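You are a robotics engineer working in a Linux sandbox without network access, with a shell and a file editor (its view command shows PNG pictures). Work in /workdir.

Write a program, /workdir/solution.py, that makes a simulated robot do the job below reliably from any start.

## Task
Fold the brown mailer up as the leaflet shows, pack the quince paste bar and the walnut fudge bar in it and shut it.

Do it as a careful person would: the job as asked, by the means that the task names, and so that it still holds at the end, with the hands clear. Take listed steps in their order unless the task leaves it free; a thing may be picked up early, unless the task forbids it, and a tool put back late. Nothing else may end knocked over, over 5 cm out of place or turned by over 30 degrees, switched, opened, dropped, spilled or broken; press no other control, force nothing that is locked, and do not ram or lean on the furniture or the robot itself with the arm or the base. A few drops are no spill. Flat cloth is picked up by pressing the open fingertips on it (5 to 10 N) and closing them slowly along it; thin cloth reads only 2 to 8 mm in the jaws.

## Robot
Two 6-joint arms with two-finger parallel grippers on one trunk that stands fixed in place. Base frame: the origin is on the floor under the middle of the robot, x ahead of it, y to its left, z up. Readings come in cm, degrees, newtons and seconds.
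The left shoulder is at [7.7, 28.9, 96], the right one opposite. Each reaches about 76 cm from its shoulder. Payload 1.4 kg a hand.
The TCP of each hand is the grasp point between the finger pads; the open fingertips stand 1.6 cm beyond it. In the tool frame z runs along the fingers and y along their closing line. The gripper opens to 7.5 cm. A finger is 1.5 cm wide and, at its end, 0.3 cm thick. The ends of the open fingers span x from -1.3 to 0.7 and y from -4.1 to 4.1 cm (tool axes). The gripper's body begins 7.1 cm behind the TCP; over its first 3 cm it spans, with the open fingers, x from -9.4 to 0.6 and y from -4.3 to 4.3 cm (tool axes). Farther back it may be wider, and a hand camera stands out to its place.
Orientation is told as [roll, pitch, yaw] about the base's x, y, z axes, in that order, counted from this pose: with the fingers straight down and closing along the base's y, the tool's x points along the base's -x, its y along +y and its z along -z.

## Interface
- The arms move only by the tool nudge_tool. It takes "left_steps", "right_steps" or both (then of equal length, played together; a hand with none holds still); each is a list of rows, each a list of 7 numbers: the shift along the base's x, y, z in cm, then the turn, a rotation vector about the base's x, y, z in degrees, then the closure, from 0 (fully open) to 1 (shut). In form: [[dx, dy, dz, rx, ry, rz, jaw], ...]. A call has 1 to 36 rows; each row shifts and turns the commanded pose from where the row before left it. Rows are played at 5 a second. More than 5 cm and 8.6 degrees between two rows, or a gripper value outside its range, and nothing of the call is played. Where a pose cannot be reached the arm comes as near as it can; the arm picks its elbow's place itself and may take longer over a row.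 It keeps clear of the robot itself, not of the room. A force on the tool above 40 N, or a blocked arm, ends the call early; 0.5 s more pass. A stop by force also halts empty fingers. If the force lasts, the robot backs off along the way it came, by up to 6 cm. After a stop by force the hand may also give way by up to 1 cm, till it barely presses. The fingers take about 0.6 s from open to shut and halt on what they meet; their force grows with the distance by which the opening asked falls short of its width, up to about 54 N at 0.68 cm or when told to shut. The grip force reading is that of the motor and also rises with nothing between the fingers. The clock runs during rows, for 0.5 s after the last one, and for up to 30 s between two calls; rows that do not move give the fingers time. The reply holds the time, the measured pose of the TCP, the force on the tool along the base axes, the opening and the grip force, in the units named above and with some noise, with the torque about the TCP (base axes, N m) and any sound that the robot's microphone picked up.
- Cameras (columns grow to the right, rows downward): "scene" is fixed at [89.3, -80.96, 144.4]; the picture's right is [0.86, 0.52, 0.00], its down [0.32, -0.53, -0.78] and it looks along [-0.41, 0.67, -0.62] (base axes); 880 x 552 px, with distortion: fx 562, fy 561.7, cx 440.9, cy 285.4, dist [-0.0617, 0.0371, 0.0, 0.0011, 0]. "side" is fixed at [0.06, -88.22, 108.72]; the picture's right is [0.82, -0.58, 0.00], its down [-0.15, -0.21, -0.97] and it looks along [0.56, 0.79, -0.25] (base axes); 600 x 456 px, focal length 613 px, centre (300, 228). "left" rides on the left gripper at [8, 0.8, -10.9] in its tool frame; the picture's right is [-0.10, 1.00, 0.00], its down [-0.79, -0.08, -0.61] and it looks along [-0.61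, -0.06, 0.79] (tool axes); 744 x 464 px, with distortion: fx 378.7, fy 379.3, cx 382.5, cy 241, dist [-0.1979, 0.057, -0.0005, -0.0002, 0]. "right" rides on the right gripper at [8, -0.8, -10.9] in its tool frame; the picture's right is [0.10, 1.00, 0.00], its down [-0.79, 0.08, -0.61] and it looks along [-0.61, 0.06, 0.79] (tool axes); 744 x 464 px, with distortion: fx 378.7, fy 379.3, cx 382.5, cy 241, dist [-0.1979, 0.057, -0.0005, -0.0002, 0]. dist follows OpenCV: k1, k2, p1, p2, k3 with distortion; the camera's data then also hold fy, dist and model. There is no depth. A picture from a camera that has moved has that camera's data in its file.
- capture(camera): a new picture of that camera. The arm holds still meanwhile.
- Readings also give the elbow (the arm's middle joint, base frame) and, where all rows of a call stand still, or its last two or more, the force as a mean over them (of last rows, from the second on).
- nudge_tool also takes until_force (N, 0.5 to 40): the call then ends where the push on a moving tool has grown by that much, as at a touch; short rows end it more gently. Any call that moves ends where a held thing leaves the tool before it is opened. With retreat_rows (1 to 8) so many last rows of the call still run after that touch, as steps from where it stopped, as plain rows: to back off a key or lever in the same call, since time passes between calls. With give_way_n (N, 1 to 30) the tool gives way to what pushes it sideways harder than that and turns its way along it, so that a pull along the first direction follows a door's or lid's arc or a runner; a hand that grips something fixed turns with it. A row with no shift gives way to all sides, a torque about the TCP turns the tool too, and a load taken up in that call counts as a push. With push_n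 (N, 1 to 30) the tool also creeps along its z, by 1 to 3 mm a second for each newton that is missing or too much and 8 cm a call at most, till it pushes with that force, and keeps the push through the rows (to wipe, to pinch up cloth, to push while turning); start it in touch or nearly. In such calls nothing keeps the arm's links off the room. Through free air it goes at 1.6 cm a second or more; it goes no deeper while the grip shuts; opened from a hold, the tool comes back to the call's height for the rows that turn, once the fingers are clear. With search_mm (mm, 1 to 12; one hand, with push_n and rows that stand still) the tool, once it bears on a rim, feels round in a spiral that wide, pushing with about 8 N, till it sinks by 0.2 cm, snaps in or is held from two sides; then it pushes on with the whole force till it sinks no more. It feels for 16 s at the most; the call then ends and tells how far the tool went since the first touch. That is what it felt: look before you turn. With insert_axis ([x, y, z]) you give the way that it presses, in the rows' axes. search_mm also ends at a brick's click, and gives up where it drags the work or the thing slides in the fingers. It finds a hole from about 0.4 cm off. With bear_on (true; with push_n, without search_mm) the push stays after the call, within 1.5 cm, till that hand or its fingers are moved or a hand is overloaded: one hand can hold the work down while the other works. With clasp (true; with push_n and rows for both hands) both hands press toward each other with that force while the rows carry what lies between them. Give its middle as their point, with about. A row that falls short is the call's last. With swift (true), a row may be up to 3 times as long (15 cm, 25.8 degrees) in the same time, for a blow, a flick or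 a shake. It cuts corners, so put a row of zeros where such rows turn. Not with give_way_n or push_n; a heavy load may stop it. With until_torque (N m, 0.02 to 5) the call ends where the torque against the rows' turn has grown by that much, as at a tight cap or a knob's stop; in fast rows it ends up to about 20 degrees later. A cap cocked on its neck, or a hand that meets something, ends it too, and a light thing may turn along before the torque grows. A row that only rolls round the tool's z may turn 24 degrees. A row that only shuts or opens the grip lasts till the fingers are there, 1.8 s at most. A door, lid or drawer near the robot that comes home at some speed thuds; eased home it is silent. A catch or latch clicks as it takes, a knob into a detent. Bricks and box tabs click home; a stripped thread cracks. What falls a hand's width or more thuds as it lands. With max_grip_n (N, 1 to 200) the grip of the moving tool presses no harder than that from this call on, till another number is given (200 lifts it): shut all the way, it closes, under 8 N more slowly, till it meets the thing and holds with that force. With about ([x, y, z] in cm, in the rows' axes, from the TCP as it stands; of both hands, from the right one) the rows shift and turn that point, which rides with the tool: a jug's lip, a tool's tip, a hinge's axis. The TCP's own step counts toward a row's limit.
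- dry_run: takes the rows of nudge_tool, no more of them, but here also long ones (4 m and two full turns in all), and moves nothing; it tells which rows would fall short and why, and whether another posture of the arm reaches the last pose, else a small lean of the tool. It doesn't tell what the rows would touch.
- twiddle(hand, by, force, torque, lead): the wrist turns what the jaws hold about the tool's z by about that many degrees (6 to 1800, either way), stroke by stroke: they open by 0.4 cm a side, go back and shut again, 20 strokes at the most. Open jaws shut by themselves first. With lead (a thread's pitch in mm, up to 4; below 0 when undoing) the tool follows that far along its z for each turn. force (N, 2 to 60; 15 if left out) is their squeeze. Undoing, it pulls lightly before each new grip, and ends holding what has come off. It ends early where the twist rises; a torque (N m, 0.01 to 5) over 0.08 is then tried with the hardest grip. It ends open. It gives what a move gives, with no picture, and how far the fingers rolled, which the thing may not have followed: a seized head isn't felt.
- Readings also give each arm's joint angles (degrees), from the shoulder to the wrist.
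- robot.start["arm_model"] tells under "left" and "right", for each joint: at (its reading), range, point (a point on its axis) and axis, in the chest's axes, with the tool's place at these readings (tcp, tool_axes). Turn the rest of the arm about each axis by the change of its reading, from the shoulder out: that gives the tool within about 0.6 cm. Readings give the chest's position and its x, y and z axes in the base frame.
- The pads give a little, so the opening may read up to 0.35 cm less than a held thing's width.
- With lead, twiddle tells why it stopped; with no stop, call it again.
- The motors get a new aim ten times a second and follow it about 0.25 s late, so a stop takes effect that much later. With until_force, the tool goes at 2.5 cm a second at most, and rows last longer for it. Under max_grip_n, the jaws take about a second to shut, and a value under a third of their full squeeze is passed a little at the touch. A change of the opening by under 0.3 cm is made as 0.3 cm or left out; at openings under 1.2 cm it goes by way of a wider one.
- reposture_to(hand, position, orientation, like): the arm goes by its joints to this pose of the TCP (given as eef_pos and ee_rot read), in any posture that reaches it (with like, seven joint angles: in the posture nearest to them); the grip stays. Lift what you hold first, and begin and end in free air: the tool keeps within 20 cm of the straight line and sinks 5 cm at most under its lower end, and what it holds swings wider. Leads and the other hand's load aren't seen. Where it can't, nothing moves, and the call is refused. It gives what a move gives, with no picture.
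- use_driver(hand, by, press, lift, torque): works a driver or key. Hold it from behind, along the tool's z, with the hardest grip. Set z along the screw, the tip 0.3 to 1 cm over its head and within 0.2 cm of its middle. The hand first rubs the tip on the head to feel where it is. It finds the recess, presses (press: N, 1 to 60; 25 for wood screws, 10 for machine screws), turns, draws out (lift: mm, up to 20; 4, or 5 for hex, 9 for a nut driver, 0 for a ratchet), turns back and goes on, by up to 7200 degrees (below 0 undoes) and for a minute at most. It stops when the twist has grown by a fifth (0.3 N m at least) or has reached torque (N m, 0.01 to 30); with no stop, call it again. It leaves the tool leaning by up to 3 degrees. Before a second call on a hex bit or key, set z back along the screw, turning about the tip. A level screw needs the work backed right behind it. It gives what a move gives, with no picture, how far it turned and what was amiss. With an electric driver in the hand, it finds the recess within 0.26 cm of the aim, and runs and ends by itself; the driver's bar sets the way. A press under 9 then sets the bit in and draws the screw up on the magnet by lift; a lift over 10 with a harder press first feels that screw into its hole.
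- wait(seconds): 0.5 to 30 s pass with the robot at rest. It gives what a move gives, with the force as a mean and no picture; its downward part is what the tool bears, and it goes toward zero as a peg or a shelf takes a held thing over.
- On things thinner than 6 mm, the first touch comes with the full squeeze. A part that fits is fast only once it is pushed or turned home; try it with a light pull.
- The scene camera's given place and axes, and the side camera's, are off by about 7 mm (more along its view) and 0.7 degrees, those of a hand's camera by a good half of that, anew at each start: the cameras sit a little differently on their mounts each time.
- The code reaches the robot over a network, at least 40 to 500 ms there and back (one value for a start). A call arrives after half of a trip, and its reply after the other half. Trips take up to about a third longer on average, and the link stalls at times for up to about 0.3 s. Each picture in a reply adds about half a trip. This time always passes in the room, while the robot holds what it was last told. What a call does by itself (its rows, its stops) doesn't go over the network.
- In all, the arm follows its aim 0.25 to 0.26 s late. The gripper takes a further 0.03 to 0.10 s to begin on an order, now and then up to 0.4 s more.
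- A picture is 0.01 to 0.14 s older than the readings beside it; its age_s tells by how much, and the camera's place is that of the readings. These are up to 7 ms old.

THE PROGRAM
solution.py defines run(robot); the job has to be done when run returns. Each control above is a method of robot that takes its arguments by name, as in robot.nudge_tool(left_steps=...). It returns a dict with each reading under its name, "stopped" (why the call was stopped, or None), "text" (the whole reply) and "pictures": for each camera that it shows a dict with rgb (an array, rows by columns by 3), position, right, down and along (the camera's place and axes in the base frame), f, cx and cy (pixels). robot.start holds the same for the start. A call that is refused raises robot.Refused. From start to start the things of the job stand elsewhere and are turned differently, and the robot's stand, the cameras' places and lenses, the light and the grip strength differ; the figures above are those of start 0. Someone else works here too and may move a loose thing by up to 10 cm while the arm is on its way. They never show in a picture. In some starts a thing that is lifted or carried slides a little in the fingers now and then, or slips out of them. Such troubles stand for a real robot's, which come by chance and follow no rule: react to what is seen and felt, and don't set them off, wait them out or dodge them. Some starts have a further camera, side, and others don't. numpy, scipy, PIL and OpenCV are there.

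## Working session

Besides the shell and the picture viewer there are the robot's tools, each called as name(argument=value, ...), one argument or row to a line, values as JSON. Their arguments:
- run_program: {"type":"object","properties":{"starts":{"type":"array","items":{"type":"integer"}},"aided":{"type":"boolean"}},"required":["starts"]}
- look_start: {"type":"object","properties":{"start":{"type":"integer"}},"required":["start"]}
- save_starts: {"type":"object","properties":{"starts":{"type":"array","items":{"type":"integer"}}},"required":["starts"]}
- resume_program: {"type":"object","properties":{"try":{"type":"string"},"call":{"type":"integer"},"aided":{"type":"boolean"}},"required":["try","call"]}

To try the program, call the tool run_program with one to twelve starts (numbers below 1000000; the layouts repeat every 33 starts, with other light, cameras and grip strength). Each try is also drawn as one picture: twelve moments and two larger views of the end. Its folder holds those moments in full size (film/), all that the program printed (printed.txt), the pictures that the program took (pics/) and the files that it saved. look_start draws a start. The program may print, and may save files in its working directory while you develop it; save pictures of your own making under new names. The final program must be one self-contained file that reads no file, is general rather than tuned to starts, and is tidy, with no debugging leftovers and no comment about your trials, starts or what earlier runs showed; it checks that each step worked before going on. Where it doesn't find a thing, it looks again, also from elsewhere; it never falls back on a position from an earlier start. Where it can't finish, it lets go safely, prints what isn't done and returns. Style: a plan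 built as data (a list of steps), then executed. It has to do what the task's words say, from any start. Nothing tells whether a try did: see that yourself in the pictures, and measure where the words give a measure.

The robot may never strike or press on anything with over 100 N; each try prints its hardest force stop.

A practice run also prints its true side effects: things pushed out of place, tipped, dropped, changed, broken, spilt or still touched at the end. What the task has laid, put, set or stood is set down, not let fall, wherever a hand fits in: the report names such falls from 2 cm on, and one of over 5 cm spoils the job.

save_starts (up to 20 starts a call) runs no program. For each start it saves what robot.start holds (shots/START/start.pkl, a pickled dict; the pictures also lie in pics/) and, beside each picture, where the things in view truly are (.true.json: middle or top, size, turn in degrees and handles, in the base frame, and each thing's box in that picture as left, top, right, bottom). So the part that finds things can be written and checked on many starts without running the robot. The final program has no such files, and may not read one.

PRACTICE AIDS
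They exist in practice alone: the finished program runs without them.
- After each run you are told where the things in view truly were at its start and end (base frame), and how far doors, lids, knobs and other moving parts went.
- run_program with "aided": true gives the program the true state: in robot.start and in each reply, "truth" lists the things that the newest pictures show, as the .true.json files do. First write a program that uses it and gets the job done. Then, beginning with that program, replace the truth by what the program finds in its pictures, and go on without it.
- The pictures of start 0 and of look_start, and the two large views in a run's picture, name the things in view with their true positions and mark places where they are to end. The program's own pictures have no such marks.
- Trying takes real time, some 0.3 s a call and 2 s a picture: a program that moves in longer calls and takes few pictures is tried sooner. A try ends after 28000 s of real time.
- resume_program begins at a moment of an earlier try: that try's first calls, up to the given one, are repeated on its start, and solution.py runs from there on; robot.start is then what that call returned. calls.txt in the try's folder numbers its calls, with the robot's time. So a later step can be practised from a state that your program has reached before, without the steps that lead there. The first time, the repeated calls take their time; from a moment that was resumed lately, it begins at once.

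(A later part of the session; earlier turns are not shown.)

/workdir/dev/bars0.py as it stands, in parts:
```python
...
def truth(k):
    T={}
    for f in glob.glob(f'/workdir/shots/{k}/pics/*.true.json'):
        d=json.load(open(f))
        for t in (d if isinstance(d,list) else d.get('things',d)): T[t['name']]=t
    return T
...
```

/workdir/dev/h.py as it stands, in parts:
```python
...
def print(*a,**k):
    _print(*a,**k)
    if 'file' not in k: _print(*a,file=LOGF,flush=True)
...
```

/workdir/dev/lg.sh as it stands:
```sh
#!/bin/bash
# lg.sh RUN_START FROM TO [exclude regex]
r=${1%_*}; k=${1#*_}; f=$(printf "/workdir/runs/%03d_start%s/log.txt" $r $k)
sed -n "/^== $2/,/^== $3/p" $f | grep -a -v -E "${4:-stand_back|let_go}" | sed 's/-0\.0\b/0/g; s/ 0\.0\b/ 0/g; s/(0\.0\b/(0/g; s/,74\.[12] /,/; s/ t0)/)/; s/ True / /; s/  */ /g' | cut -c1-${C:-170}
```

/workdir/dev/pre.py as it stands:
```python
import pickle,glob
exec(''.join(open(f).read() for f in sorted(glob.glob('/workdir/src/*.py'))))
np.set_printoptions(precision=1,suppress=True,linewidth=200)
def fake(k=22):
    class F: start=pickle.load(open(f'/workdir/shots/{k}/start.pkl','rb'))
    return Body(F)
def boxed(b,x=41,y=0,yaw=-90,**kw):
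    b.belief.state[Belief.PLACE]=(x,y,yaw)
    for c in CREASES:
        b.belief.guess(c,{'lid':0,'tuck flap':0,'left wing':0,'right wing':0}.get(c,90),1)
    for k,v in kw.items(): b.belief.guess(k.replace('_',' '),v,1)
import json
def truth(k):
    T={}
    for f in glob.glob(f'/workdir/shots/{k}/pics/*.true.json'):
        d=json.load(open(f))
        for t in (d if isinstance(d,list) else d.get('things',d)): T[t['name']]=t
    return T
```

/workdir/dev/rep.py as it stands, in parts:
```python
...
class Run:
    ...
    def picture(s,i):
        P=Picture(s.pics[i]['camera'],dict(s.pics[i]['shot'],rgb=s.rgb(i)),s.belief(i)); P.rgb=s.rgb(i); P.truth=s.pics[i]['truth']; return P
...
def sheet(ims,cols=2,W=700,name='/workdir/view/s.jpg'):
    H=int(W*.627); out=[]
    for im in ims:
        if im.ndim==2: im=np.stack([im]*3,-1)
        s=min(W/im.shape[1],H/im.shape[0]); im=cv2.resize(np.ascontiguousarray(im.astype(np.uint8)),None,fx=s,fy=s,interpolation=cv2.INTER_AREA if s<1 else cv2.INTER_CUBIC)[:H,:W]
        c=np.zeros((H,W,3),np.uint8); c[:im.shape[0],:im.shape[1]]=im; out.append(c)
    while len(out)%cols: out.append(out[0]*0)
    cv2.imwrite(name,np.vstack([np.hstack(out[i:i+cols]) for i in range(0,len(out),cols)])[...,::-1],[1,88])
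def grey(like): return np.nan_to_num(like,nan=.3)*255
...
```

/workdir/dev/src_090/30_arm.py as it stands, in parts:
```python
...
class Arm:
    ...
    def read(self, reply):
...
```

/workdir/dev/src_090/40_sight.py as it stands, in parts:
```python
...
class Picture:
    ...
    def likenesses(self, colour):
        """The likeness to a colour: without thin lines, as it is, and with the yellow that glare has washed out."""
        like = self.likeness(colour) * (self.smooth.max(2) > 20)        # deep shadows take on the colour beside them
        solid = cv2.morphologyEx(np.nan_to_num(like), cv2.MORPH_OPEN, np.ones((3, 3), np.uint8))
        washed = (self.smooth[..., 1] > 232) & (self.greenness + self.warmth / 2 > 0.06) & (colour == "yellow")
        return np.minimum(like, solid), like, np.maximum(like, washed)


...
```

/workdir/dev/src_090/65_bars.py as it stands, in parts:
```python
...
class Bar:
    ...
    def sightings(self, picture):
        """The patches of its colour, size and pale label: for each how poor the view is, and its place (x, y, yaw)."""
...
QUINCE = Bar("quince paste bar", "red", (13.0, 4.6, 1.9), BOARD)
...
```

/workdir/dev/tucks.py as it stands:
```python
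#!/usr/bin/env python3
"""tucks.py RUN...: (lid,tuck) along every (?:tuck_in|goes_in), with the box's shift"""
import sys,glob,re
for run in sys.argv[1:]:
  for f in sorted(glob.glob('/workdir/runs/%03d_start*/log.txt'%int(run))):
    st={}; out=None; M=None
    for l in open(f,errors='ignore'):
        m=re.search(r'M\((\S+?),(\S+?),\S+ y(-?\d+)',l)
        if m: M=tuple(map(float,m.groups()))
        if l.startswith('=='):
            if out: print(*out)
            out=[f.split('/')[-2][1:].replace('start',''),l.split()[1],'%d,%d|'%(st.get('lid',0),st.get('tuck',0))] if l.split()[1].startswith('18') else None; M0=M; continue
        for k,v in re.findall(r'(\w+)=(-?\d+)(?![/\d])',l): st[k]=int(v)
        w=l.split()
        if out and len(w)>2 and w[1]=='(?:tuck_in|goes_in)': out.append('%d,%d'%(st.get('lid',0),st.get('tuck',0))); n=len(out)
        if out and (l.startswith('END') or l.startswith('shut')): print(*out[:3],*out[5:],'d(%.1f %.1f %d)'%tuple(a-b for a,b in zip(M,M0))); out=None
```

```bash
cd /workdir; sed -n 1,115p src/40_sight.py; sed -i "s/w\[1\]=='(?:tuck_in|goes_in)'/w[1] in ('tuck_in','goes_in')/" dev/tucks.py; python3 dev/tucks.py 90
```

```text
# ---------------------------------------------------------------- seeing

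# How a colour differs from the table's: the rise of its warmth, and the rise and fall of its greenness.
COLOURS = {"brown": ((0, 0.4), (-0.15, -0.09, 0.09, 0.15)),
           "red": ((0.3, 0.6), (-3, -2, -0.3, -0.2)),
           "yellow": ((0.3, 0.55), (0.07, 0.12, 2, 3))}


class Picture:
    """A picture with its camera's lens and place, what the arms hide in it, and its colours."""

    def __init__(self, camera, shot, belief):
        self.camera = camera
        self.reading = pose(shot["position"], squared(np.stack([shot["right"], shot["down"], shot["along"]], 1)))
        if camera in HANDS:
            self.arm = copy(belief.arms[camera])
            self.reading = self.arm.flex @ self.reading
        self.focal = vec(shot["f"], shot.get("fy", shot["f"]))
        self.centre = vec(shot["cx"], shot["cy"])
        self.dist = np.asarray(shot.get("dist", np.zeros(5)), float)
        self.smooth = cv2.GaussianBlur(shot["rgb"].astype(np.float32), (0, 0), 0.8)
        self.place = belief.camera_place(self, belief.state)
        self.hidden = self.covered([part for arm in belief.arms.values() for part in arm.parts(arm.name != camera)], 13)
        self.standing = self.outline({name: panel for name, panel in belief.poses().items() if panel[2, 2] < 0.9})
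        colour, brightness = self.table_colour()
        red, green, blue = np.moveaxis(np.log(self.smooth / colour + 0.02), -1, 0)
        self.warmth, self.greenness = red - blue, green - (red + blue) / 2
        # Deep shadows are lit by the card beside them and take on its colour.
        dark = cv2.dilate((self.smooth.mean(2) < brightness / 4).astype(np.uint8), np.ones((3, 3), np.uint8))
        self.card = np.where(dark, np.nan, self.likeness("brown"))
        self.shade = np.where(self.hidden, np.nan, np.log(self.smooth.sum(2) + 30))

    def project(self, points, place=None):
        place = self.place if place is None else place
        seen = (points - place[:3, 3]) @ place[:3, :3]
        flat = np.clip(seen[..., :2] / np.maximum(seen[..., 2:], 0.5), -3, 3)
        x, y = flat[..., 0], flat[..., 1]
        k1, k2, p1, p2 = self.dist[:4]
        r2 = np.minimum(x * x + y * y, 3)
        radial = 1 + k1 * r2 + k2 * r2 * r2
        return np.stack([x * radial + 2 * p1 * x * y + p2 * (r2 + 2 * x * x),
                         y * radial + p1 * (r2 + 2 * y * y) + 2 * p2 * x * y], -1) * self.focal + self.centre

    def covered(self, solids, margin=1):
        """The pixels behind convex solids, each given by points on it."""
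        mask = np.zeros(self.smooth.shape[:2], np.uint8)
        for points in solids:
            points = points[(points - self.place[:3, 3]) @ self.place[:3, 2] > 2]
            if len(points) > 2:
                fill(mask, cv2.convexHull(self.project(points).astype(np.float32)))
        return cv2.dilate(mask, np.ones((margin, margin), np.uint8))

    def outline(self, poses):
        """The pixels behind panels of the mailer."""
        mask = np.zeros(self.smooth.shape[:2], np.uint8)
        for name, face in product(poses, (-1, 1)):
            fill(mask, self.project(carry(poses[name], PANELS[name].rim + UP * face * BOARD / 2)))
        return mask

    def table_colour(self):
        pixels = self.project(np.mgrid[22:66:1.5, -55:55:1.5, TABLE:TABLE + 1].reshape(3, -1).T)
        pixels = pixels[sample(self.hidden, pixels, 1) == 0].astype(int)
        colours = self.smooth[pixels[:, 1], pixels[:, 0]] + 1
        warmth = np.log(colours[:, 0] / colours[:, 2])
        plain = (abs(warmth) < 0.33) & (colours.mean(1) > 50) & (colours.max(1) < 250)
        if plain.sum() < 10:
            return vec(150, 150, 150), 0
        grey = colours[plain & (warmth < np.percentile(warmth[plain], 20) + 0.1)]
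        return np.median(grey / grey.mean(1, keepdims=True), 0) * 150, np.median(grey)

    def likeness(self, colour):
        """How much each pixel has this colour, from 0 to 1; not a number where the arms hide it."""
        warm, green = COLOURS[colour]
        like = np.interp(self.warmth, warm, (0, 1)) * np.interp(self.greenness, green, (0, 1, 1, 0))
        return np.where(self.hidden, np.nan, like).astype(np.float32)

    def likenesses(self, colour):
        """The likeness to a colour: without thin lines, as it is, and with the yellow that glare has washed out."""
        like = self.likeness(colour) * (self.smooth.max(2) > 20)        # deep shadows take on the colour beside them
        solid = cv2.morphologyEx(np.nan_to_num(like), cv2.MORPH_OPEN, np.ones((3, 3), np.uint8))
        washed = (self.smooth[..., 1] > 232) & (self.greenness + self.warmth / 2 > 0.06) & (colour == "yellow")
        return np.minimum(like, solid), like, np.maximum(like, washed)


def sample(image, pixels, outside=0.0, order=1):
    return map_coordinates(image, [pixels[..., 1], pixels[..., 0]], order=order, cval=outside, output=np.float32)


def search(views, middle, span, steps, rounds):
    """The place (x, y, yaw) at which a thing best matches its colour, and how well, from 0 to 1.

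    Each view is a picture, its likeness to the colour, points that should have the colour and points that should not.
    """
    def match(places):
        total, seen = np.zeros((2, len(places))), np.zeros((2, len(places)))
        spin, shift = np.exp(1j * np.radians(places[:, 2:])), places[:, :1] + 1j * places[:, 1:2]
        for picture, like, *groups in views:
            for i, points in enumerate(groups):
                flat = (points[:, 0] + 1j * points[:, 1]) * spin + shift
                world = np.stack([flat.real, flat.imag, np.broadcast_to(TABLE + points[:, 2], flat.shape)], -1)
                values = sample(like, picture.project(world), np.nan, 0)
                total[i] += np.nansum(values - 0.5, 1) / len(points)
                seen[i] += np.isfinite(values).mean(1)
        return total[0] / (seen[0] + 0.15) - total[1] / (seen[1] + 0.15)

    def grid(span, steps):
        return np.array(list(product(*[step * np.arange(-(half // step), half // step + 1)
                                       for half, step in zip(span, steps)])))

    places, steps = middle + grid(span, steps), vec(*steps)
    for _ in range(rounds):
        scores = np.concatenate([match(part) for part in np.array_split(places, 1 + len(places) // 2000)])
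        order, steps = np.argsort(-scores), steps / 2
90_148 18.1 15,50| 27,54 38,58 48,64 51,70 56,83 56,92 59,98 59,107 57,112 57,115 59,115 63,117 69,117 71,117 74,101 92,88 d(-0.4 0.2 2)
90_149 18.1 12,50| 24,54 36,61 46,66 51,72 55,80 56,94 56,101 56,110 55,115 55,117 55,119 58,119 64,119 66,119 66,104 91,88 d(-0.5 -0.1 -1)
90_150 18.1 13,52| 24,61 34,65 46,69 50,72 54,87 56,99 56,107 56,110 56,118 56,118 56,120 59,120 67,118 69,118 74,101 92,88 d(-0.4 0.1 1)
90_152 18.1 13,50| 24,54 38,60 48,62 52,72 56,84 56,95 56,104 56,116 53,120 50,120 52,123 57,123 65,123 66,123 66,104 92,88 d(-0.8 0.2 1)
90_153 18.1 12,53| 12,53 14,53 25,58 37,63 46,69 51,72 55,86 58,92 58,97 58,107 58,112 58,114 61,118 61,118 68,118 70,117 73,102 92,88
90_153 18.2 92,88| 92,88 92,88 92,88 92,88
90_153 18.3 92,88| 92,88 92,88 d(-0.2 0.0 1)
90_154 18.1 11,53| 25,57 37,62 48,66 51,72 56,86 58,96 58,101 58,112 58,120 56,120 56,123 59,123 66,123 68,123 70,103 91,88 d(-0.8 0.1 1)
90_155 18.1 14,51| 25,54 34,63 46,70 50,72 54,84 57,97 57,103 57,114 57,116 57,118 57,123 58,125 64,123 66,123 66,104 92,88 d(-1.0 -0.1 -2)
90_157 18.1 14,51| 26,56 38,60 49,65 51,74 56,85 56,97 56,106 56,116 56,118 56,118 54,126 56,128 62,128 66,126 66,104 91,88 d(-0.9 0.0 0)
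90_158 18.1 15,50| 26,56 38,62 49,64 52,73 56,84 56,97 58,106 58,113 58,120 52,125 52,129 56,129 63,125 67,123 67,104 91,88 d(-1.1 -0.1 1)
90_159 18.1 15,50| 25,58 38,65 47,67 52,74 55,81 57,96 59,100 57,108 57,111 57,115 62,115 68,115 75,108 75,108 78,100 92,88 d(-0.2 0.3 2)
90_161 18.1 11,53| 26,58 39,63 47,70 53,70 58,83 60,92 60,92 60,102 60,107 60,110 66,113 70,113 73,113 73,113 78,100 92,88 d(-0.2 -0.2 -2)
90_162 18.1 14,51| 26,54 38,60 48,62 53,70 57,83 57,93 57,105 57,113 57,116 57,116 57,120 55,125 64,125 67,125 69,104 91,88 d(-0.9 0.1 1)
```

```bash
cd /workdir; cat src/60_skills.py
```

```text
# ---------------------------------------------------------------- handling the card

FIN = vec(-1.8, 0, 0.45)        # a point on the sloping edge of the fingers, on the side away from the camera
# Pairs of places on the blank's rim between which two fingertips can hold it, in both orders and on both halves:
# for each place u, v and the bearing from which it is open.
NOOKS = [[(s * u, v, 90 - s * (90 - way)) for u, v, way in pair[::order]] for s, order, pair in product(
    (1, -1), (1, -1), ([(14.7, 6.3, 45), (-14.7, -6.3, 225)], [(10.2, 12.2, 20), (-10.2, 12.2, 160)],
                       [(10.2, 12.2, 20), (-14.7, -6.3, 225)], [(8.6, 22.6, 35), (-14.7, -6.3, 225)],
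                       [(0, 28.4, 90), (0, -11.6, -90)]))]
EAR_FOLDED = 70
AHEAD = vec(1, 0, 0)
FACING = vec(41, 0, -90)        # the mailer's place once its front and back wall stand: lid away from the robot


def hand_toward(direction):
    return "left" if direction[1] > 0 else "right"


def homeward(body, hand, point):
    return unit(level(body.arms[hand].points[0] - point))


def ease_off(body, shifts):
    """Take the push off hands where they have got to, and draw them away."""
    routes = {}
    for hand, shift in shifts.items():
        arm = body.arms[hand]
        here = replace(arm.aim, point=arm.tip(arm.aim.at))
        routes[hand] = [here.moved(0.1 * unit(shift)), here.moved(shift)]
    body.move(routes)


def crosswise(body):
    """Where the flat blank is to lie: with its lid to the left or to the right, whichever is nearer."""
    yaw = 180 * round(body.belief.place[2] / 180)
    return vec(body.depth, -9 * cos(yaw), yaw)


def slide_routes(place, motion, nooks, lean):
    """The aims of two fingertips that stand on the table and carry the flat blank along between two of its nooks."""
    floors = [panel_poses(place + motion * share, [])["floor"] for share in np.linspace(0, 1, 7)]
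    points = np.array([carry(floor, [(u, v, 0) for u, v, _ in nooks]) for floor in floors])
    routes = {}
    for hand, nook, own, other in zip(HANDS, nooks, points.swapaxes(0, 1), points.swapaxes(0, 1)[::-1]):
        inwards, ways, out = unit(other - own), unit(np.gradient(own, axis=0)), bearing(place[2] + nook[2])
        backs = np.cross(UP, inwards) * SIDE[hand]
        tools = [leaning(np.interp(point[0], (28, 56), (3, lean)), back, back) for point, back in zip(own, backs)]
        if own[:, 0].min() < 28:        # the camera is turned aside, where it has no room toward the robot
            tools = [leaning(30, bearing(-90 * SIDE[hand]), bearing(-90 * SIDE[hand]))] * len(own)
        aims = [Aim(point + 0.2 * inward + 0.7 * abs(tool[2, 0]) * UP, tool, 1, 4.5 * inward + 2 * way - 3 * UP)
                for point, tool, inward, way in zip(own, tools, inwards, ways)]
        routes[hand] = [aims[0].moved(2 * out + 7 * UP), aims[0].moved(2 * out + 0.7 * UP),
                        aims[0].moved(2 * out, -3 * UP), aims[0].moved(0, -4 * out - 3 * UP)] + aims
    return routes


def slide_blank(body):
    """Take the flat blank between two fingertips, and slide and turn it as far toward its place as they reach."""
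    place = body.belief.place.copy()
    gap = crosswise(body) - place

    def skew(routes):
        """How far the fingertips stand behind one another, at the worst; too near the robot counts as well."""
        left, right = (np.array([aim.point for aim in routes[hand]]) for hand in HANDS)
        return np.degrees(np.arccos(unit(left - right)[:, 1].min())) + 8 * max(0, near - np.r_[left, right][:, 0].min())

    for near, share, lean in product((29, 24), (1, 0.8, 0.6, 0.4, 0.2), (15, 30)):
        choices = sorted((slide_routes(place, gap * share, nooks, lean) for nooks in NOOKS), key=skew)
        routes = next((routes for routes in choices if skew(routes) < 48 and body.reaches(routes)), None)
        if routes:
            break
    else:
        raise Trouble("the mailer is out of reach")
    body.travel({hand: route[0] for hand, route in routes.items()})
    if body.look() > 1:
        raise Trouble("the mailer has been moved")
    body.move({hand: route[1] for hand, route in routes.items()}, pace=2.5)
    body.move({hand: route[2:4] for hand, route in routes.items()}, pace=0.6, rest=1)
    body.trace({hand: route[4:] for hand, route in routes.items()}, pace=1, most=(0.6, 0.6, 0.3))
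    ease_off(body, {hand: 6 * UP - level(route[-1].force) / 4 for hand, route in routes.items()})
    body.belief.state[Belief.PLACE] += gap * share
    body.belief.loosen(1.5, 5)


def hold_down(body, hand, point, tool, press=18):
    down = Aim(point, tool, 1)
    body.move({hand: [withdrawn(down, 7), withdrawn(down, 0.7)]}, pace=3)
    body.move({hand: down.moved(0, -press * UP)}, pace=0.6)


def against_holder(body, hand, aims, **options):
    """Take one hand through its aims while the other holds the mailer down and takes up half the sideways push."""
    hold = body.arms[OTHER[hand]].aim
    body.move({hand: aims, OTHER[hand]: [hold.moved(0, hold.force * UP - level(aim.force) / 2) for aim in aims]},
              **options)


def spot(name, reach, along, depth=0.0):
    """A point of the flat blank: from a panel's hinge outward, along the hinge, and below the panel's middle."""
    panel = PANELS[name]
    return panel.pivot + panel.out * reach + panel.axis * along - UP * depth


def springback(name, angle):
    """The moment with which a crease resists being folded slowly."""
    return PANELS[name].stiffness * min(angle, 0.35 * angle + 12)


def edge_tool(out, lean, dip=0, yaw=0):
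    """A tool whose jaws close across an edge: it dips on its camera's side, leans outward and swings that side out."""
    camera = np.cross(out, UP) * -np.sign(out[1])
    return turn(np.cross(camera, out) * yaw) @ turn(np.cross(UP, out) * lean) @ leaning(dip, camera, camera)


def meet_edge(body, hand, push):
    """Set a fingertip on the table beside a flat panel and slide it up to the edge that it is to push on."""
    out = -unit(level(push.force))
    body.travel({hand: push.moved(1.5 * out + 7 * UP)})
    body.move({hand: push.moved(1.2 * out + 0.7 * UP)}, pace=3)
    route = [push.moved(1.2 * out, -2 * UP), push.moved(0, -2 * UP - 5 * out),
             push.moved(0, level(push.force) - 2 * UP)]
    against_holder(body, hand, route, pace=0.5)


def wedge_up(body, hand, name, u, opening=3.4):
    """Get a finger under a flat panel and raise it till its crease has given.

    The fingertip rocks on the table while its high corner presses on the panel's edge and takes that along.
    Then the finger leans back, so that its low corner goes into the gap.
    """
    panel, jaw = PANELS[name], closure(opening)
    out, edge = body.way(*panel.out), vec(u, 0, 0) + panel.out * (panel.hinge + panel.reach)

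    def rocking(lean, dip, yaw, push):
        tool = edge_tool(out, lean, dip, yaw)
        height = abs(tool[2]) @ (1.3, 0.3, 0)
        return Aim(body.at(*edge) + height * UP, tool, jaw, -2 * UP - push * out, pad(tool, out, opening) - (0.7, 0, 0))

    def lifting(angle):
        tool, push = edge_tool(out, 45), 0.5 + 2 * springback(name, min(angle, 15)) / panel.reach
        point = carry(body.panel(name, {name: angle}), edge)
        return Aim(point, tool, jaw, push * (UP - out), pad(tool, out, opening) - (0, 0, 1.3))

    meet_edge(body, hand, rocking(10, 0, 14, 8))
    poses = [(10, 0, 14, 8), (10, 24, 14, 8), (28, 24, 4, 8), (45, 18, 0, 4)]
    against_holder(body, hand, [rocking(*now) for pair in zip(poses, poses[1:]) for now in np.linspace(*pair, 12)[1:]])
    against_holder(body, hand, [lifting(angle) for angle in range(11, 47, 7)], pace=0.25, rest=8)
    free = lifting(24)
    against_holder(body, hand, [free.moved(0), free.moved(3 * out), free.moved(6 * out + 5 * UP)], pace=1.5)
    body.belief.guess(name, 18, 8)


def pry_flap(body, hand, opening=3.4):
    """Press a finger against a side flap's edge and raise it by friction, till the inner wall's crease has given."""
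    arm, name, out = body.arms[hand], f"{hand} inner wall", body.way(SIDE[hand], 0, 0)

    def prying(curl, push):
        place, tool = body.panel(name, flap(hand, 0, curl)), edge_tool(out, 15 - curl / 2)
        force = place[:3, :3] @ (-SIDE[hand] * push, 0, 1 + min(curl, 26) / 20)
        return Aim(carry(place, (SIDE[hand] * 22, 0, 0.1)), tool, closure(opening), force, pad(tool, out, opening))

    def overshoot(aim):
        return (aim.point - arm.tip(aim.at)) @ out

    for _ in range(2):      # once more, if the finger slips off early
        meet_edge(body, hand, prying(0, 8))
        start, lift = overshoot(prying(0, 8)), 0
        for curl in np.linspace(0, 44, 7):
            goal = prying(curl, np.interp(curl, (30, 44), (8, 6.5)))
            against_holder(body, hand, [goal.moved(lift * UP, goal.force)], pace=0.15, rest=12 * (curl == 44))
            if overshoot(goal) > start + 0.8:
                break
            lift = np.clip(lift + 0.5 * (goal.point - arm.tip(goal.at))[2], -1, 1.2)
        here = replace(arm.aim, point=arm.tip(arm.aim.at))
        against_holder(body, hand, [here.moved(shift) for shift in (0.5 * out, 2 * out, 4.5 * out + 6 * UP)], pace=1.5)
        if curl == 44:
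            break
    for crease in hangs_on(name)[:2]:
        body.belief.guess(crease, 11, 6)


def open_gap(body, creases, least, action):
    """Work on a flat panel till it stays far enough off the table for a fingertip to go under it."""
    for _ in range(3):
        if sum(map(body.belief.angle, creases)) < least:
            action()
            body.look()
    if sum(map(body.belief.angle, creases)) < 0.75 * least:
        raise Trouble(f"the {creases[-1]} does not come off the table")


def pressing(body, name, angles, point, tool, extra=0.0):
    """The aim at which a shut fingertip holds a panel, and the creases that it hangs on, at these angles."""
    place = body.panel(name, angles)
    force = springback(name, angles[name]) / ((point - PANELS[name].pivot) @ PANELS[name].out) + extra
    return Aim(carry(place, point), tool, 1, place[:3, 2] * force)


def near_side(body):
    """The sign of u on the robot's side, when the mailer lies crosswise."""
    return -np.sign(body.way(1, 0, 0)[0])


def wall_aims(body, name, angles, reach=4.6, **options):
    """The aims at which a fingertip holds the front or the back wall at these angles."""
    panel = PANELS[name]
    point = spot(name, reach, 3 * near_side(body) * panel.axis[0], 0.4)
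    tool = leaning(55, body.way(*panel.out), -AHEAD)
    return [pressing(body, name, {name: angle}, point, tool, **options) for angle in angles]


def slip_under(body, hand, name, u, depth):
    """Slide a shut fingertip along the table under the raised edge of a panel."""
    panel = PANELS[name]
    out = body.way(*panel.out)
    low = Aim(body.at(u, 0, 0.3) + out * (panel.hinge + panel.reach), leaning(55, out, -AHEAD), 1)
    body.move({hand: [low.moved(2 * out + 2 * UP), low.moved(1.5 * out, -1.5 * UP)]}, pace=1.5)
    body.trace({hand: [low.moved(-share * depth * out, -3 * out) for share in (0.3, 0.7, 1)]})


def overfold_wall(body, hand, name, angles):
    """Push a wall past upright and hold it there till its crease has given."""
    body.belief.guess(name, 68, 10)
    body.trace({hand: wall_aims(body, name, (*angles, 120, 120))})
    body.wait(3)
    body.move({hand: [aim.moved(0) for aim in wall_aims(body, name, (80, 50))]})


def raise_front_wall(body):
    body.belief.settle()
    back, u = body.way(0, 1, 0), 3 * near_side(body)
    hand, tool = hand_toward(-back), leaning(25, back, -AHEAD)
    body.travel({OTHER[hand]: Aim(body.at(u, 5, 10), tool, 1)})
    hold_down(body, OTHER[hand], body.at(u, 1, BOARD), tool)
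    open_gap(body, ["front wall"], 9, partial(wedge_up, body, hand, "front wall", u))
    slip_under(body, hand, "front wall", u, 1.8)
    overfold_wall(body, hand, "front wall", (25, 45, 65, 85, 105))
    ease_off(body, {hand: -6 * back + 5 * UP, OTHER[hand]: 3 * back + 9 * UP})


def raise_back_wall(body):
    """Lift the lid by its tuck flap till the back wall stays off the table, then get behind that wall and raise it."""
    back, u = body.way(0, 1, 0), 3 * near_side(body)
    hand, holding, tool = hand_toward(back), leaning(32, -back, -AHEAD), leaning(55, back, -AHEAD)
    holder = OTHER[hand]

    def around(radius, angle):
        return Aim(body.at(u, 5.65 + radius * cos(angle), radius * sin(angle)), tool, 1)

    body.travel({holder: Aim(body.at(0, -6, 13), holding, 1),
                 hand: Aim(body.at(0, 32, 12), leaning(15, back, -AHEAD), 0.55)})
    lying = body.belief.angle("back wall") < 20
    if lying and body.belief.angle("tuck flap") < 9:
        body.move({holder: Aim(body.at(0, 10, 9), holding, 1)}, pace=3)
        hold_down(body, holder, body.at(u, 16.5, BOARD), holding)
        open_gap(body, ["tuck flap"], 9, partial(wedge_up, body, hand, "tuck flap", u))
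        ease_off(body, {holder: 8 * UP})
    hold_down(body, holder, body.at(u, 0, BOARD), holding)
    body.belief.guess("back wall", 45, 20)
    if lying:
        radius = np.interp(body.belief.angle("tuck flap"), (20, 55), (19.7, 16.8))
        slip_under(body, hand, "tuck flap", u, 22.7 - radius)
        body.move({hand: [around(radius - angle / 90, angle) for angle in range(10, 101, 15)]}, pace=1.2, rest=8)
        body.move({hand: [around(20, 80), around(24, 55)]}, pace=2.5)
    body.move({hand: [around(25, 30), around(17, 11)]}, pace=2.5)
    body.trace({hand: [around(9, 19)]})
    overfold_wall(body, hand, "back wall", (40, 55, 70, 85, 105))
    ease_off(body, {hand: 5 * back + 1 * UP, holder: -3 * back + 9 * UP})
    body.move({hand: body.arms[hand].aim.moved(14 * back + 5 * UP)}, pace=3)
    body.belief.guess("lid", 0, 5)


def squeeze_walls(body, angle=148):
    """Fold the front and the back wall toward each other, so far that they spring back to upright."""
    walls = {hand_toward(body.way(*PANELS[name].out)): name for name in ("front wall", "back wall")}
    outs = {hand: body.way(*PANELS[name].out) for hand, name in walls.items()}
    firsts = {hand: wall_aims(body, name, [body.belief.angle(name)], 5.3)[0] for hand, name in walls.items()}
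    body.travel({hand: aim.moved((17 if walls[hand] == "back wall" else 8) * outs[hand] + 6 * UP)
                 for hand, aim in firsts.items()})
    body.move({hand: [aim.moved(4 * outs[hand]), aim.moved(outs[hand])] for hand, aim in firsts.items()})
    routes = {}
    for hand, name in walls.items():
        routes[hand] = [aim.moved(0, level(aim.force) * 0.3 - UP) for aim in wall_aims(body, name, (80, 95), 4.9)]
        routes[hand] += [aim.moved(0, aim.force * 0.7) for aim in wall_aims(body, name, (108, 120), 4.9)]
        routes[hand] += wall_aims(body, name, [131], 4.9)
        routes[hand] += wall_aims(body, name, [141], 4.9, extra=6) + wall_aims(body, name, [angle] * 3, 4.9, extra=13)
    body.trace(routes, rest=2, leeway=1.8)
    body.wait(4)
    body.move({hand: [aim.moved(0, aim.force * share)
                      for aim, share in zip(wall_aims(body, name, (120, 95, 70)), (0.6, 0.1, 0))]
               for hand, name in walls.items()}, pace=1)
    body.move({hand: body.arms[hand].aim.moved(9 * outs[hand] + 3 * UP) for hand in HANDS})
    for name in walls.values():
        body.belief.guess(name, 87, 6)
    for hand in HANDS:
        body.belief.guess(f"{hand} front ear", -7, 10)
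        body.belief.guess(f"{hand} back ear", -15, 12)
    body.belief.guess("lid", -6, 5)
    body.belief.loosen(1.5, 4)


def gap_to(body, goal):
    return np.r_[goal[:2] - body.belief.place[:2], wrap(goal[2] - body.belief.place[2])]


def turn_by_front_wall(body):
    """Pinch the standing front wall and turn the mailer to face the robot, as far as the wrist allows."""
    place, wall, gap = body.belief.place.copy(), body.panel("front wall"), gap_to(body, FACING)
    hand = hand_toward(body.at(0, -20, 0))
    grip, floor = carry(wall, spot("front wall", 2.6, 0)), body.panel("floor")
    upright = wall[:3, :3] @ PANELS["front wall"].out

    def stroke(side, share):
        across = side * wall[:3, 0]
        start = pose(grip, np.stack([across, np.cross(-upright, across), -upright], 1))
        places = [panel_poses(place + gap * part, [])["floor"] @ np.linalg.inv(floor) @ start
                  for part in np.linspace(0, share, 7)]
        return [Aim(there[:3, 3], there[:3, :3], 1) for there in places]

    side, share = next((side, share) for share in np.linspace(1, 0, 11) for side in (1, -1)
                       if body.reaches({hand: stroke(side, share)}, margin=8))
    route = stroke(side, share)
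    start = replace(route[0], jaw=0.6)
    body.travel({hand: start.moved(9 * upright)})
    body.move({hand: start})
    body.move({hand: route[0]}, rest=4, max_grip_n=15)
    body.move({hand: route[1:]}, pace=1)
    end = replace(route[-1], jaw=0.6)
    body.move({hand: [end, end]}, rest=2)
    body.move({hand: end.moved(9 * UP)})
    body.belief.state[Belief.PLACE] += gap * share
    body.belief.loosen(1, 4)
    for name in ("front wall", "back wall"):
        body.belief.guess(name, body.belief.angle(name) - 2, 3)


def in_box(hand, out=15, back=28, roll=0):
    """A tool that leans to its own side and toward the robot, its camera turned from the robot toward that side."""
    up = unit(vec(-np.tan(np.radians(back)), -SIDE[hand] * np.tan(np.radians(out)), 1))
    return leaning(np.degrees(np.arccos(up[2])), level(up), bearing(180 + SIDE[hand] * roll))


def fold_ear(body, hand, wall, angle=146):
    """Sweep an ear inward past square. The fingertip pushes low, so that the ear's wall is swayed little."""
    name, end = f"{hand} {wall} ear", 1 if wall == "back" else -1

    def aim(now, reach, height):
        back = np.interp(now, (30, 90), (10, 20) if wall == "back" else (20, 5))
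        point = vec(SIDE[hand] * (9 + reach), end * (5.65 + height), -0.25)
        push = pressing(body, name, {name: now}, point, in_box(hand, 30, back, -72))
        return push.moved(0, push.force - UP * np.linalg.norm(push.force) * 0.6 * (now > 80))

    first = aim(body.belief.angle(name) - 25, 4.4, 2.2).moved(0)
    outside = first.moved(body.way(SIDE[hand] * 6, 0, 0))
    body.move({hand: [outside.moved(8 * UP), outside, first]}, pace=2)
    path = [(10, 4.4, 2.2), (40, 4.3, 2.4), (70, 4, 2.8), (95, 3.7, 2.6), (115, 3.7, 2.1), (132, 3.7, 1.7)]
    body.trace({hand: [aim(*step) for step in path + [(angle, 3.7, 1.3)] * 3]}, rest=1)
    body.move({hand: [aim(now, 3.7, 1.5).moved(0, -push * UP) for now, push in ((115, 1), (90, 0), (65, 0))]}, pace=1)
    body.move({hand: body.arms[hand].aim.moved(body.way(SIDE[hand] * 6, 0, 4))})
    body.belief.guess(name, 85, 10)


def fold_ears(body, hand):
    body.travel({hand: Aim(body.at(SIDE[hand] * 20, 0, 13), in_box(hand, 30, 5, -72), 1)})
    hold_floor(body, OTHER[hand])
    for wall in ("front", "back"):
        if body.belief.angle(f"{hand} {wall} ear") < EAR_FOLDED:
            fold_ear(body, hand, wall)
            body.belief.guess(f"{wall} wall", min(body.belief.angle(f"{wall} wall"), 81), 4)
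    leave_floor(body, OTHER[hand])


def flap(hand, rise, curl):
    """The crease angles of a side flap whose outer wall has risen and whose inner wall has curled so far."""
    return {f"{hand} outer wall": rise, f"{hand} wall top": curl / 2, f"{hand} inner wall": curl / 2}


def astride(body, hand, lean, back=25):
    """A tool whose jaws close across a side wall, leaning outward and toward the robot."""
    front = body.way(0, -1, 0)
    return turn(np.cross(UP, body.way(SIDE[hand], 0, 0)) * lean) @ leaning(back, front, front)


def roll_aims(body, hand, path):
    """Aims for the inner fingertip on a side flap. Where no opening is given, the outer one backs the outer wall."""
    name, out, aims = f"{hand} inner wall", body.way(SIDE[hand], 0, 0), []
    for rise, curl, reach, lean, opening in path:
        tool = astride(body, hand, lean, np.interp(lean, (30, 55), (25, 12)))
        push = pressing(body, name, flap(hand, rise, curl), spot(name, reach, 0, 0.2) - (0, 1, 0), tool)
        if opening is None:
            opening = (9.55 - abs(body.local(push.point)[0])) / cos(lean)
            push.force = push.force * UP - 2 * out
        aims.append(replace(push, jaw=closure(opening), at=pad(tool, -out, opening)))
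    return aims


def straighten_walls(body, hand):
    """Nudge the front and the back wall upright: leaning, they hold their ears too high for a flap to roll over."""
    out, back = body.way(SIDE[hand], 0, 0), body.way(0, 1, 0)
    touch = Aim(body.at(SIDE[hand] * 7.5, -6.2, 3.2), in_box(hand, 30, 20, -72), 1)
    body.travel({hand: touch.moved(-3.5 * back + 8 * UP)})
    body.move({hand: [touch.moved(-3.5 * back), touch.moved(0, 2 * back)]}, pace=1.5, rest=6)
    body.move({hand: [touch.moved(-1.5 * back), touch.moved(-3 * back + 11 * UP)]}, pace=1.5)
    touch = Aim(body.at(SIDE[hand] * 7.8, 6.5, 2.8), astride(body, hand, 50, 0), 1)
    way_in = [touch.moved(11 * out + 3 * back + 5 * UP), touch.moved(8 * out + 4.5 * back), touch.moved(4.5 * back)]
    body.travel({hand: touch.moved(10 * out - 8 * back + 12 * UP)})
    body.move({hand: way_in}, pace=2.5)
    body.move({hand: touch.moved(0, -2 * back)}, pace=1, rest=6)
    body.move({hand: [touch.moved(1.5 * back), touch.moved(8 * out + 2 * back), touch.moved(12 * out + 8 * UP)]})
    for name in ("front wall", "back wall"):
        body.belief.guess(name, 86, 4)


def hold_floor(body, hand):
    tool = in_box(hand, 10, 24)
    body.travel({hand: Aim(body.at(SIDE[hand] * 4, -5, 13), tool, 1)})
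    hold_down(body, hand, body.at(SIDE[hand] * 2, -0.3, BOARD), tool)


def leave_floor(body, hand):
    ease_off(body, {hand: -12 * in_box(hand, 10, 24)[:, 2]})
    body.move({hand: body.arms[hand].aim.moved(body.way(SIDE[hand] * 14, 0, 0))}, pace=3)


def roll_flap(body, hand):
    """Roll a side flap up, over the ears and down into the box.

    Once the outer wall stands, the fingertip shoves close above the narrow top: only there does the top's crease give.
    """
    arm, out, creases = body.arms[hand], body.way(SIDE[hand], 0, 0), list(flap(hand, 0, 0))
    giving = np.clip(sum(map(body.belief.angle, creases[1:])), 8, 26) + 27
    rising = [(10, 28, 4.4, 55, 0), (30, 40, 4.4, 55, 0), (50, 48, 3.8, 45, 3), (70, 54, 3, 35, 6)]
    shoving = [(90, giving, 1.3, 32, 6.6), (90, giving + 18, 1.5, 30, 6.6)]
    over = [(90, 85, 1.9, 24, 5), (90, 105, 1.9, 16, None), (90, 120, 2.2, 8, None)]
    aims = [aim.moved(0, aim.force - shove * out) for path, shove in ((rising, 0), (shoving, 2.5), (over, 0))
            for aim in roll_aims(body, hand, path)]
    low = Aim(body.at(SIDE[hand] * 21.5, -1, 0.4), astride(body, hand, 55, 12), 1)
    body.travel({hand: low.moved(4 * out + 6 * UP)})
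    body.move({hand: low.moved(2.5 * out + UP)}, pace=1.5)
    body.move({hand: [low.moved(2 * out), low.moved(-0.8 * out), aims[0]]}, pace=0.5)
    if (arm.tip(arm.aim.at) - arm.aim.point) @ out > 0.8:
        for name in creases[1:]:
            body.belief.guess(name, 0, 1)
        raise Trouble(f"the fingertip does not get under the {hand} side flap")
    for name, angle, spread in zip(creases, (52, 50, 12), (8, 3, 15)):      # where it springs to, should it slip
        body.belief.guess(name, angle, spread)
    body.trace({hand: aims}, most=(2, 2, 1.5))
    if (arm.tip(arm.aim.at) - aims[-1].point) @ out > 0.9:
        raise Trouble(f"the {hand} side flap does not roll over")
    leave_floor(body, OTHER[hand])
    body.trace({hand: roll_aims(body, hand, [(90, *step, 0, None) for step in ((135, 3), (149, 4), (156, 5.2))])})


def across_wall(body, hand, height, opening, push=0):
    """The aim at which the outer finger lies against a side wall and the other is inside the box."""
    middle = min(9, 9.6 - opening / 2)
    return Aim(body.at(SIDE[hand] * middle, -1, height), astride(body, hand, 0), closure(opening), -push * UP)


def close_wall(body, hand):
    """Squeeze a rolled flap low down, till its tabs have slid over the floor to their slots."""
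    arm, out = body.arms[hand], body.way(SIDE[hand], 0, 0)
    body.move({hand: across_wall(body, hand, 1.3, arm.opening + 0.2)})
    body.move({hand: across_wall(body, hand, 1.3, 0.6)}, pace=0.4, rest=4, max_grip_n=200)
    if arm.opening > 1:
        body.set_jaws(hand, 0.1)
    if not 0.7 < arm.opening < 1.25:
        raise Trouble(f"the {hand} side wall does not close")
    body.belief.state[Belief.PLACE] += out * (out @ (arm.tip() - arm.aim.point))
    for name, angle in zip(flap(hand, 0, 0), (89.6, 75, 104)):
        body.belief.guess(name, angle, 3)


def stroke_wall(body, hand):
    """Stroke a doubled wall down till its tabs click. The grip is sought at which the pads just slide."""
    arm, opening = body.arms[hand], 0.8
    for _ in range(5):
        body.set_jaws(hand, 1.7)
        if body.heard("click"):
            break
        body.move({hand: across_wall(body, hand, 2.9, 1.7)}, rest=1)
        body.set_jaws(hand, opening)
        for push in (14, 18, 22, 25):
            body.move({hand: across_wall(body, hand, 2.9, opening, push)}, rest=3)
            slid = arm.tip()[2] < TABLE + 1.7
            if slid or body.heard("click"):
                break
        body.move({hand: replace(arm.aim, point=arm.tip()).moved(0)})
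        opening += -0.04 if slid else 0.03
    body.move({hand: replace(across_wall(body, hand, 2.5, 0), jaw=0.3 if body.heard("click") else 0)}, rest=2)
    body.move({hand: withdrawn(arm.aim, 10)})


def press_wall(body, hand):
    """Lay the fingers' sloping edges on a double wall and press its tabs home."""
    out = body.way(SIDE[hand], 0, 0)
    top = Aim(body.at(SIDE[hand] * 8.8, -0.6, 6.4), leaning(38, out, -out), 0.45, at=FIN)
    body.travel({hand: top.moved(3 * UP + out)})
    body.move({hand: [top.moved(0.5 * UP), top.moved(0, -18 * UP)]}, pace=1, rest=8)
    body.move({hand: [top, top.moved(5 * UP + 4 * out)]})


def fold_side(body, hand):
    """Fold a side flap over its ears into a double wall."""
    belief, creases = body.belief, list(flap(hand, 0, 0))

    def doubled():
        outer, top, inner = map(belief.angle, creases)
        return outer > 82 and top + inner > 160

    if doubled():
        body.travel({hand: across_wall(body, hand, 11, 4.4).moved(body.way(SIDE[hand] * 0.8, -4, 0))})
        body.move({hand: across_wall(body, hand, 1.3, 4.4).moved(body.way(SIDE[hand] * 0.8, 0, 0))})
    else:
        hold_floor(body, OTHER[hand])
        leaning_out = min(belief.angle("front wall"), belief.angle("back wall")) < 82
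        if f"{OTHER[hand]} lock" not in body.done and (belief.angle(creases[0]) < 20 or leaning_out):
            straighten_walls(body, hand)
        open_gap(body, creases[1:], 5, partial(pry_flap, body, hand))
        roll_flap(body, hand)
    close_wall(body, hand)
    stroke_wall(body, hand)
    if not body.heard("click"):
        stand_back(body)
    if doubled():
        press_wall(body, hand)
    belief.loosen(1, 4)
    if body.heard("click"):
        body.sounds.clear()
        body.done.add(f"{hand} lock")
        for name in (*creases, f"{hand} front ear", f"{hand} back ear"):
            belief.fix(name, 89.5)
        for name in ("front wall", "back wall"):
            belief.guess(name, 87, 2.5)
```

```bash
cd /workdir; C=200 dev/lg.sh 90_150 1.1 3.1 | head -90
```

```text
== 1.1 clear the quince paste bar out of the way call 23 t30 M(39.4,13.3,y-140) err(0.2 -0.1 -0.6) 
 bar quince [13, 14, 15] [38.4 36.1 35.8] err [ 0.3 0. -1.2]
 bar quince [13, 14, 15] [38.4 36.1 35.8] err [ 0.3 0. -1.2]
 24 take_bar l(-7.7 -18.7 8.7) 
 bar quince [16] [38.6 36.3 36.3] err [ 0.5 0.2 -0.7]
 quince paste bar [30.4 37.9 74.9] y-141 t0
 26 take_bar l(-14.0 -18.5 4.0) 
 bar quince [17] None err None
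 28 take_bar l(-7.9 -18.9 14.0) 
 bar quince [18] None err None
 30 take_bar l(-7.8 -18.9 8.9) 
 bar quince [19] None err None
 32 take_bar l(-7.9 -18.7 11.8) 
 bar quince [20] None err None
clear the quince paste bar out of the way: the quince paste bar is not where it was seen
 look#7 43 slr 937/937 err(0.2 -0.1 -0.5) | 
== 1.2 clear the quince paste bar out of the way call 43 t62 M(39.4,13.3,y-140) err(0.2 -0.1 -0.5) 
 bar quince [21, 22, 23] None err None
 44 find_bar l(-11.9 -23.6 24.7) r(37.7 36.5 24.7) 
 bar quince [24, 25, 26] None err None
 48 find_bar l(-6.8 -14.1 24.6) r(29.2 29.7 24.7) 
 bar quince [27, 28, 29] None err None
 52 find_bar l(-15.6 -28.0 24.6) r(41.4 41.0 24.6) 
 bar quince [30, 31, 32] None err None
 bar quince [21, 22, 23, 24, 25, 26, 27, 28, 29, 30, 31, 32] None err None
clear the quince paste bar out of the way: the quince paste bar is not to be seen
 look#8 65 slr 936/937 err(0.2 -0.2 -0.6) | 
== 1.3 clear the quince paste bar out of the way call 65 t91 M(39.4,13.3,y-140) err(0.2 -0.2 -0.6) 
 bar quince [33, 34, 35] None err None
 66 find_bar l(-12.0 -23.4 24.7) r(37.7 36.4 24.6) 
 bar quince [36, 37, 38] None err None
 70 find_bar l(-6.8 -13.9 24.9) r(29.0 29.6 24.8) 
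 bar quince [39, 40, 41] None err None
 74 find_bar l(-15.5 -28.2 24.7) r(41.2 41.0 24.7) 
 bar quince [42, 43, 44] None err None
 bar quince [33, 34, 35, 36, 37, 38, 39, 40, 41, 42, 43, 44] None err None
clear the quince paste bar out of the way: the quince paste bar is not to be seen
 look#9 87 slr 928/928 err(0.2 -0.2 -0.6) | 
== 1.4 clear the quince paste bar out of the way call 87 t120 M(39.4,13.3,y-140) err(0.2 -0.2 -0.6) 
 bar quince [45, 46, 47] None err None
 88 find_bar l(-12.1 -23.6 24.7) r(37.5 36.3 24.6) 
 bar quince [48, 49, 50] None err None
 92 find_bar l(-6.7 -14.0 24.7) r(29.3 29.5 24.7) 
 bar quince [51, 52, 53] [31.3 35.8 49.4] err [ 0.9 -2.1 10.4]
 bar quince [45, 46, 47] None err None
 96 find_bar l(-12.0 -23.7 24.7) r(37.6 36.6 24.8) 
 bar quince [54, 55, 56] None err None
 100 find_bar l(-6.8 -13.9 24.4) r(29.2 29.5 24.8) 
 bar quince [57, 58, 59] None err None
 104 find_bar l(-15.5 -28.2 24.7) r(41.5 40.8 24.6) 
 bar quince [60, 61, 62] None err None
 bar quince [45, 46, 47, 54, 55, 56, 57, 58, 59, 60, 61, 62] None err None
clear the quince paste bar out of the way: the quince paste bar is not to be seen
 look#10 117 slr 931/932 err(0.2 -0.2 -0.5) | 
== 1.5 clear the quince paste bar out of the way call 117 t156 M(39.4,13.3,y-140) err(0.2 -0.2 -0.5) 
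 bar quince [63, 64, 65] None err None
 118 find_bar l(-12.0 -23.6 24.8) r(37.8 36.6 24.7) 
 bar quince [66, 67, 68] None err None
 122 find_bar l(-6.7 -13.9 24.7) r(29.1 29.5 24.7) 
 bar quince [69, 70, 71] [31.2 36. 47.9] err [ 0.8 -1.9 8.9]
 bar quince [63, 64, 65] None err None
 126 find_bar l(-11.8 -23.8 24.8) r(37.7 36.3 24.8) 
 bar quince [72, 73, 74] None err None
 130 find_bar l(-7.0 -13.9 24.9) r(29.3 29.5 24.6) 
 bar quince [75, 76, 77] [31.3 36. 48.7] err [ 0.9 -1.9 9.7]
 134 take_bar l(-2.4 -21.9 9.1) 
 bar quince [78] [30.7 38.2 39.2] err [0.3 0.3 0.2]
 136 take_bar l(-9.3 -24.9 4.2) 
 bar quince [79] [31. 38.4 39.8] err [0.6 0.5 0.8]
 138 take_bar l(-8.8 -25.1 0.6) 
 139 take_bar l(-8.7 -25.1 0.5)w4.51 g7 
 quince paste bar [30.6 38. 76.7] y-141 t0
 140 take_bar l(-9.0 -25.0 2.2)w4.51 g6 
 quince paste bar [42.5 41.8 76. ] y-180 t1
 141 clear_bar l(-20.6 -20.3 1.5)e(0.4 -0.1 -0.3)w4.51 g6 
 quince paste bar [42.6 41.8 75. ] y-180 t0
 142 set_bar_down l(-20.7 -20.3 0.5)w4.51 g7 
 143 set_bar_down l(-20.5 -20.3 0.4)e(0.5 -0.2 -0.2) 
 144 set_bar_down l(-21.0 -20.0 9.5) 
 look#11 148 slr 927/927 err(0.2 -0.2 -0.5) | 
== 2.1 clear the walnut fudge bar out of the way call 148 t200 M(39.4,13.3,y-140) err(0.2 -0.2 -0.5) 
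 bar walnut [80, 81, 82] [ 40.1 -25.2 41.2] err [-0.3 0.1 -2.8]
 bar walnut [80, 81, 82] [ 40.1 -25.2 41.2] err [-0.3 0.1 -2.8]
 149 take_bar r(30.2 29.9 8.4)e(0.2 -0.2 -0.5) 
 bar walnut [83] [ 40.4 -25.8 43.9] err [ 0. -0.5 -0.1]
 151 take_bar r(24.0 30.7 3.9) 
 bar walnut [84] [ 40.5 -25.5 43.9] err [ 0.1 -0.2 -0.1]
 153 take_bar r(24.2 30.4 0.4) 
 154 take_bar r(24.3 30.4 0.3)w4.32 g6 
 walnut fudge bar [ 40.2 -25.3 76.4] y44 t1
```

```bash
cd /workdir; cat > /tmp/a.py <<'E'
exec(open('/workdir/dev/rep.py').read())
R=Run('90_150')
ims=[]
for i in range(14,80):
    P=R.picture(i); t=P.truth.get('quince paste bar')
    s=list(QUINCE.sightings(P))
    print(i,P.camera,None if not t else (np.round(t['centre'],1),round(t['yaw'])),[(round(d),np.round(p,1)) for d,p in s])
E
python3 /tmp/a.py
```

```text
14 left (array([38.1, 36.1, 74.9]), -143) []
15 right (array([38.1, 36.1, 74.9]), -143) [(169, array([38. , 36.1, 36.5])), (174, array([38. , 36.1, 36.5])), (369, array([38. , 36.1, 36.5]))]
16 left (array([38.1, 36.1, 74.9]), -143) [(24, array([38.6, 36.3, 36.3])), (29, array([38.6, 36.3, 36.3])), (224, array([38.6, 36.3, 36.3]))]
17 left (array([30.4, 37.9, 74.9]), -141) []
18 left (array([30.4, 37.9, 74.9]), -141) []
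19 left (array([30.4, 37.9, 74.9]), -141) []
20 left (array([30.4, 37.9, 74.9]), -141) []
21 scene (array([30.4, 37.9, 74.9]), -141) []
22 left (array([30.4, 37.9, 74.9]), -141) []
23 right (array([30.4, 37.9, 74.9]), -141) []
24 scene (array([30.4, 37.9, 74.9]), -141) []
25 left (array([30.4, 37.9, 74.9]), -141) []
26 right (array([30.4, 37.9, 74.9]), -141) []
27 scene (array([30.4, 37.9, 74.9]), -141) []
28 left (array([30.4, 37.9, 74.9]), -141) []
29 right (array([30.4, 37.9, 74.9]), -141) []
30 scene (array([30.4, 37.9, 74.9]), -141) []
31 left (array([30.4, 37.9, 74.9]), -141) []
32 right (array([30.4, 37.9, 74.9]), -141) []
33 scene (array([30.4, 37.9, 74.9]), -141) []
34 left (array([30.4, 37.9, 74.9]), -141) []
35 right (array([30.4, 37.9, 74.9]), -141) []
36 scene (array([30.4, 37.9, 74.9]), -141) []
37 left (array([30.4, 37.9, 74.9]), -141) []
38 right (array([30.4, 37.9, 74.9]), -141) []
39 scene (array([30.4, 37.9, 74.9]), -141) []
40 left (array([30.4, 37.9, 74.9]), -141) []
41 right (array([30.4, 37.9, 74.9]), -141) []
42 scene (array([30.4, 37.9, 74.9]), -141) []
43 left (array([30.4, 37.9, 74.9]), -141) []
44 right (array([30.4, 37.9, 74.9]), -141) []
45 scene (array([30.4, 37.9, 74.9]), -141) []
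46 left (array([30.4, 37.9, 74.9]), -141) []
47 right (array([30.4, 37.9, 74.9]), -141) []
48 scene (array([30.4, 37.9, 74.9]), -141) []
49 left (array([30.4, 37.9, 74.9]), -141) []
50 right (array([30.4, 37.9, 74.9]), -141) []
51 scene (array([30.4, 37.9, 74.9]), -141) []
52 left (array([30.4, 37.9, 74.9]), -141) []
53 right (array([30.4, 37.9, 74.9]), -141) [(182, array([31.3, 35.8, 49.4])), (377, array([31.3, 35.8, 49.4]))]
54 scene (array([30.4, 37.9, 74.9]), -141) []
55 left (array([30.4, 37.9, 74.9]), -141) []
56 right (array([30.4, 37.9, 74.9]), -141) []
57 scene (array([30.4, 37.9, 74.9]), -141) []
58 left (array([30.4, 37.9, 74.9]), -141) []
59 right (array([30.4, 37.9, 74.9]), -141) []
60 scene (array([30.4, 37.9, 74.9]), -141) []
61 left (array([30.4, 37.9, 74.9]), -141) []
62 right (array([30.4, 37.9, 74.9]), -141) []
63 scene (array([30.4, 37.9, 74.9]), -141) []
64 left (array([30.4, 37.9, 74.9]), -141) []
65 right (array([30.4, 37.9, 74.9]), -141) []
66 scene (array([30.4, 37.9, 74.9]), -141) []
67 left (array([30.4, 37.9, 74.9]), -141) []
68 right (array([30.4, 37.9, 74.9]), -141) []
69 scene (array([30.4, 37.9, 74.9]), -141) []
70 left (array([30.4, 37.9, 74.9]), -141) []
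71 right (array([30.4, 37.9, 74.9]), -141) [(177, array([31.2, 36. , 47.9])), (182, array([31.2, 36. , 48. ])), (377, array([31.2, 36. , 48. ]))]
72 scene (array([30.4, 37.9, 74.9]), -141) []
73 left (array([30.4, 37.9, 74.9]), -141) []
74 right (array([30.4, 37.9, 74.9]), -141) []
75 scene (array([30.4, 37.9, 74.9]), -141) []
76 left (array([30.4, 37.9, 74.9]), -141) []
77 right (array([30.4, 37.9, 74.9]), -141) [(182, array([31.3, 36. , 48.7])), (377, array([31.3, 36. , 48.7]))]
78 left (array([30.4, 37.9, 74.9]), -141) [(25, array([30.7, 38.2, 39.2])), (30, array([30.7, 38.2, 39.2])), (225, array([30.7, 38.2, 39.2]))]
79 left (array([30.4, 37.9, 74.9]), -141) [(117, array([31. , 38.4, 39.8])), (122, array([31. , 38.4, 39.8])), (317, array([31. , 38.4, 39.8]))]
```

```bash
cd /workdir; cat > /tmp/a.py <<'E'
exec(open('/workdir/dev/rep.py').read())
R=Run('90_150')
ims=[]
for i in (18,21,25,28):
    P=R.picture(i)
    ims+=[P.rgb, grey(P.likenesses('red')[1])]
sheet(ims,2,620)
E
python3 /tmp/a.py
```

```text
(no output)
```

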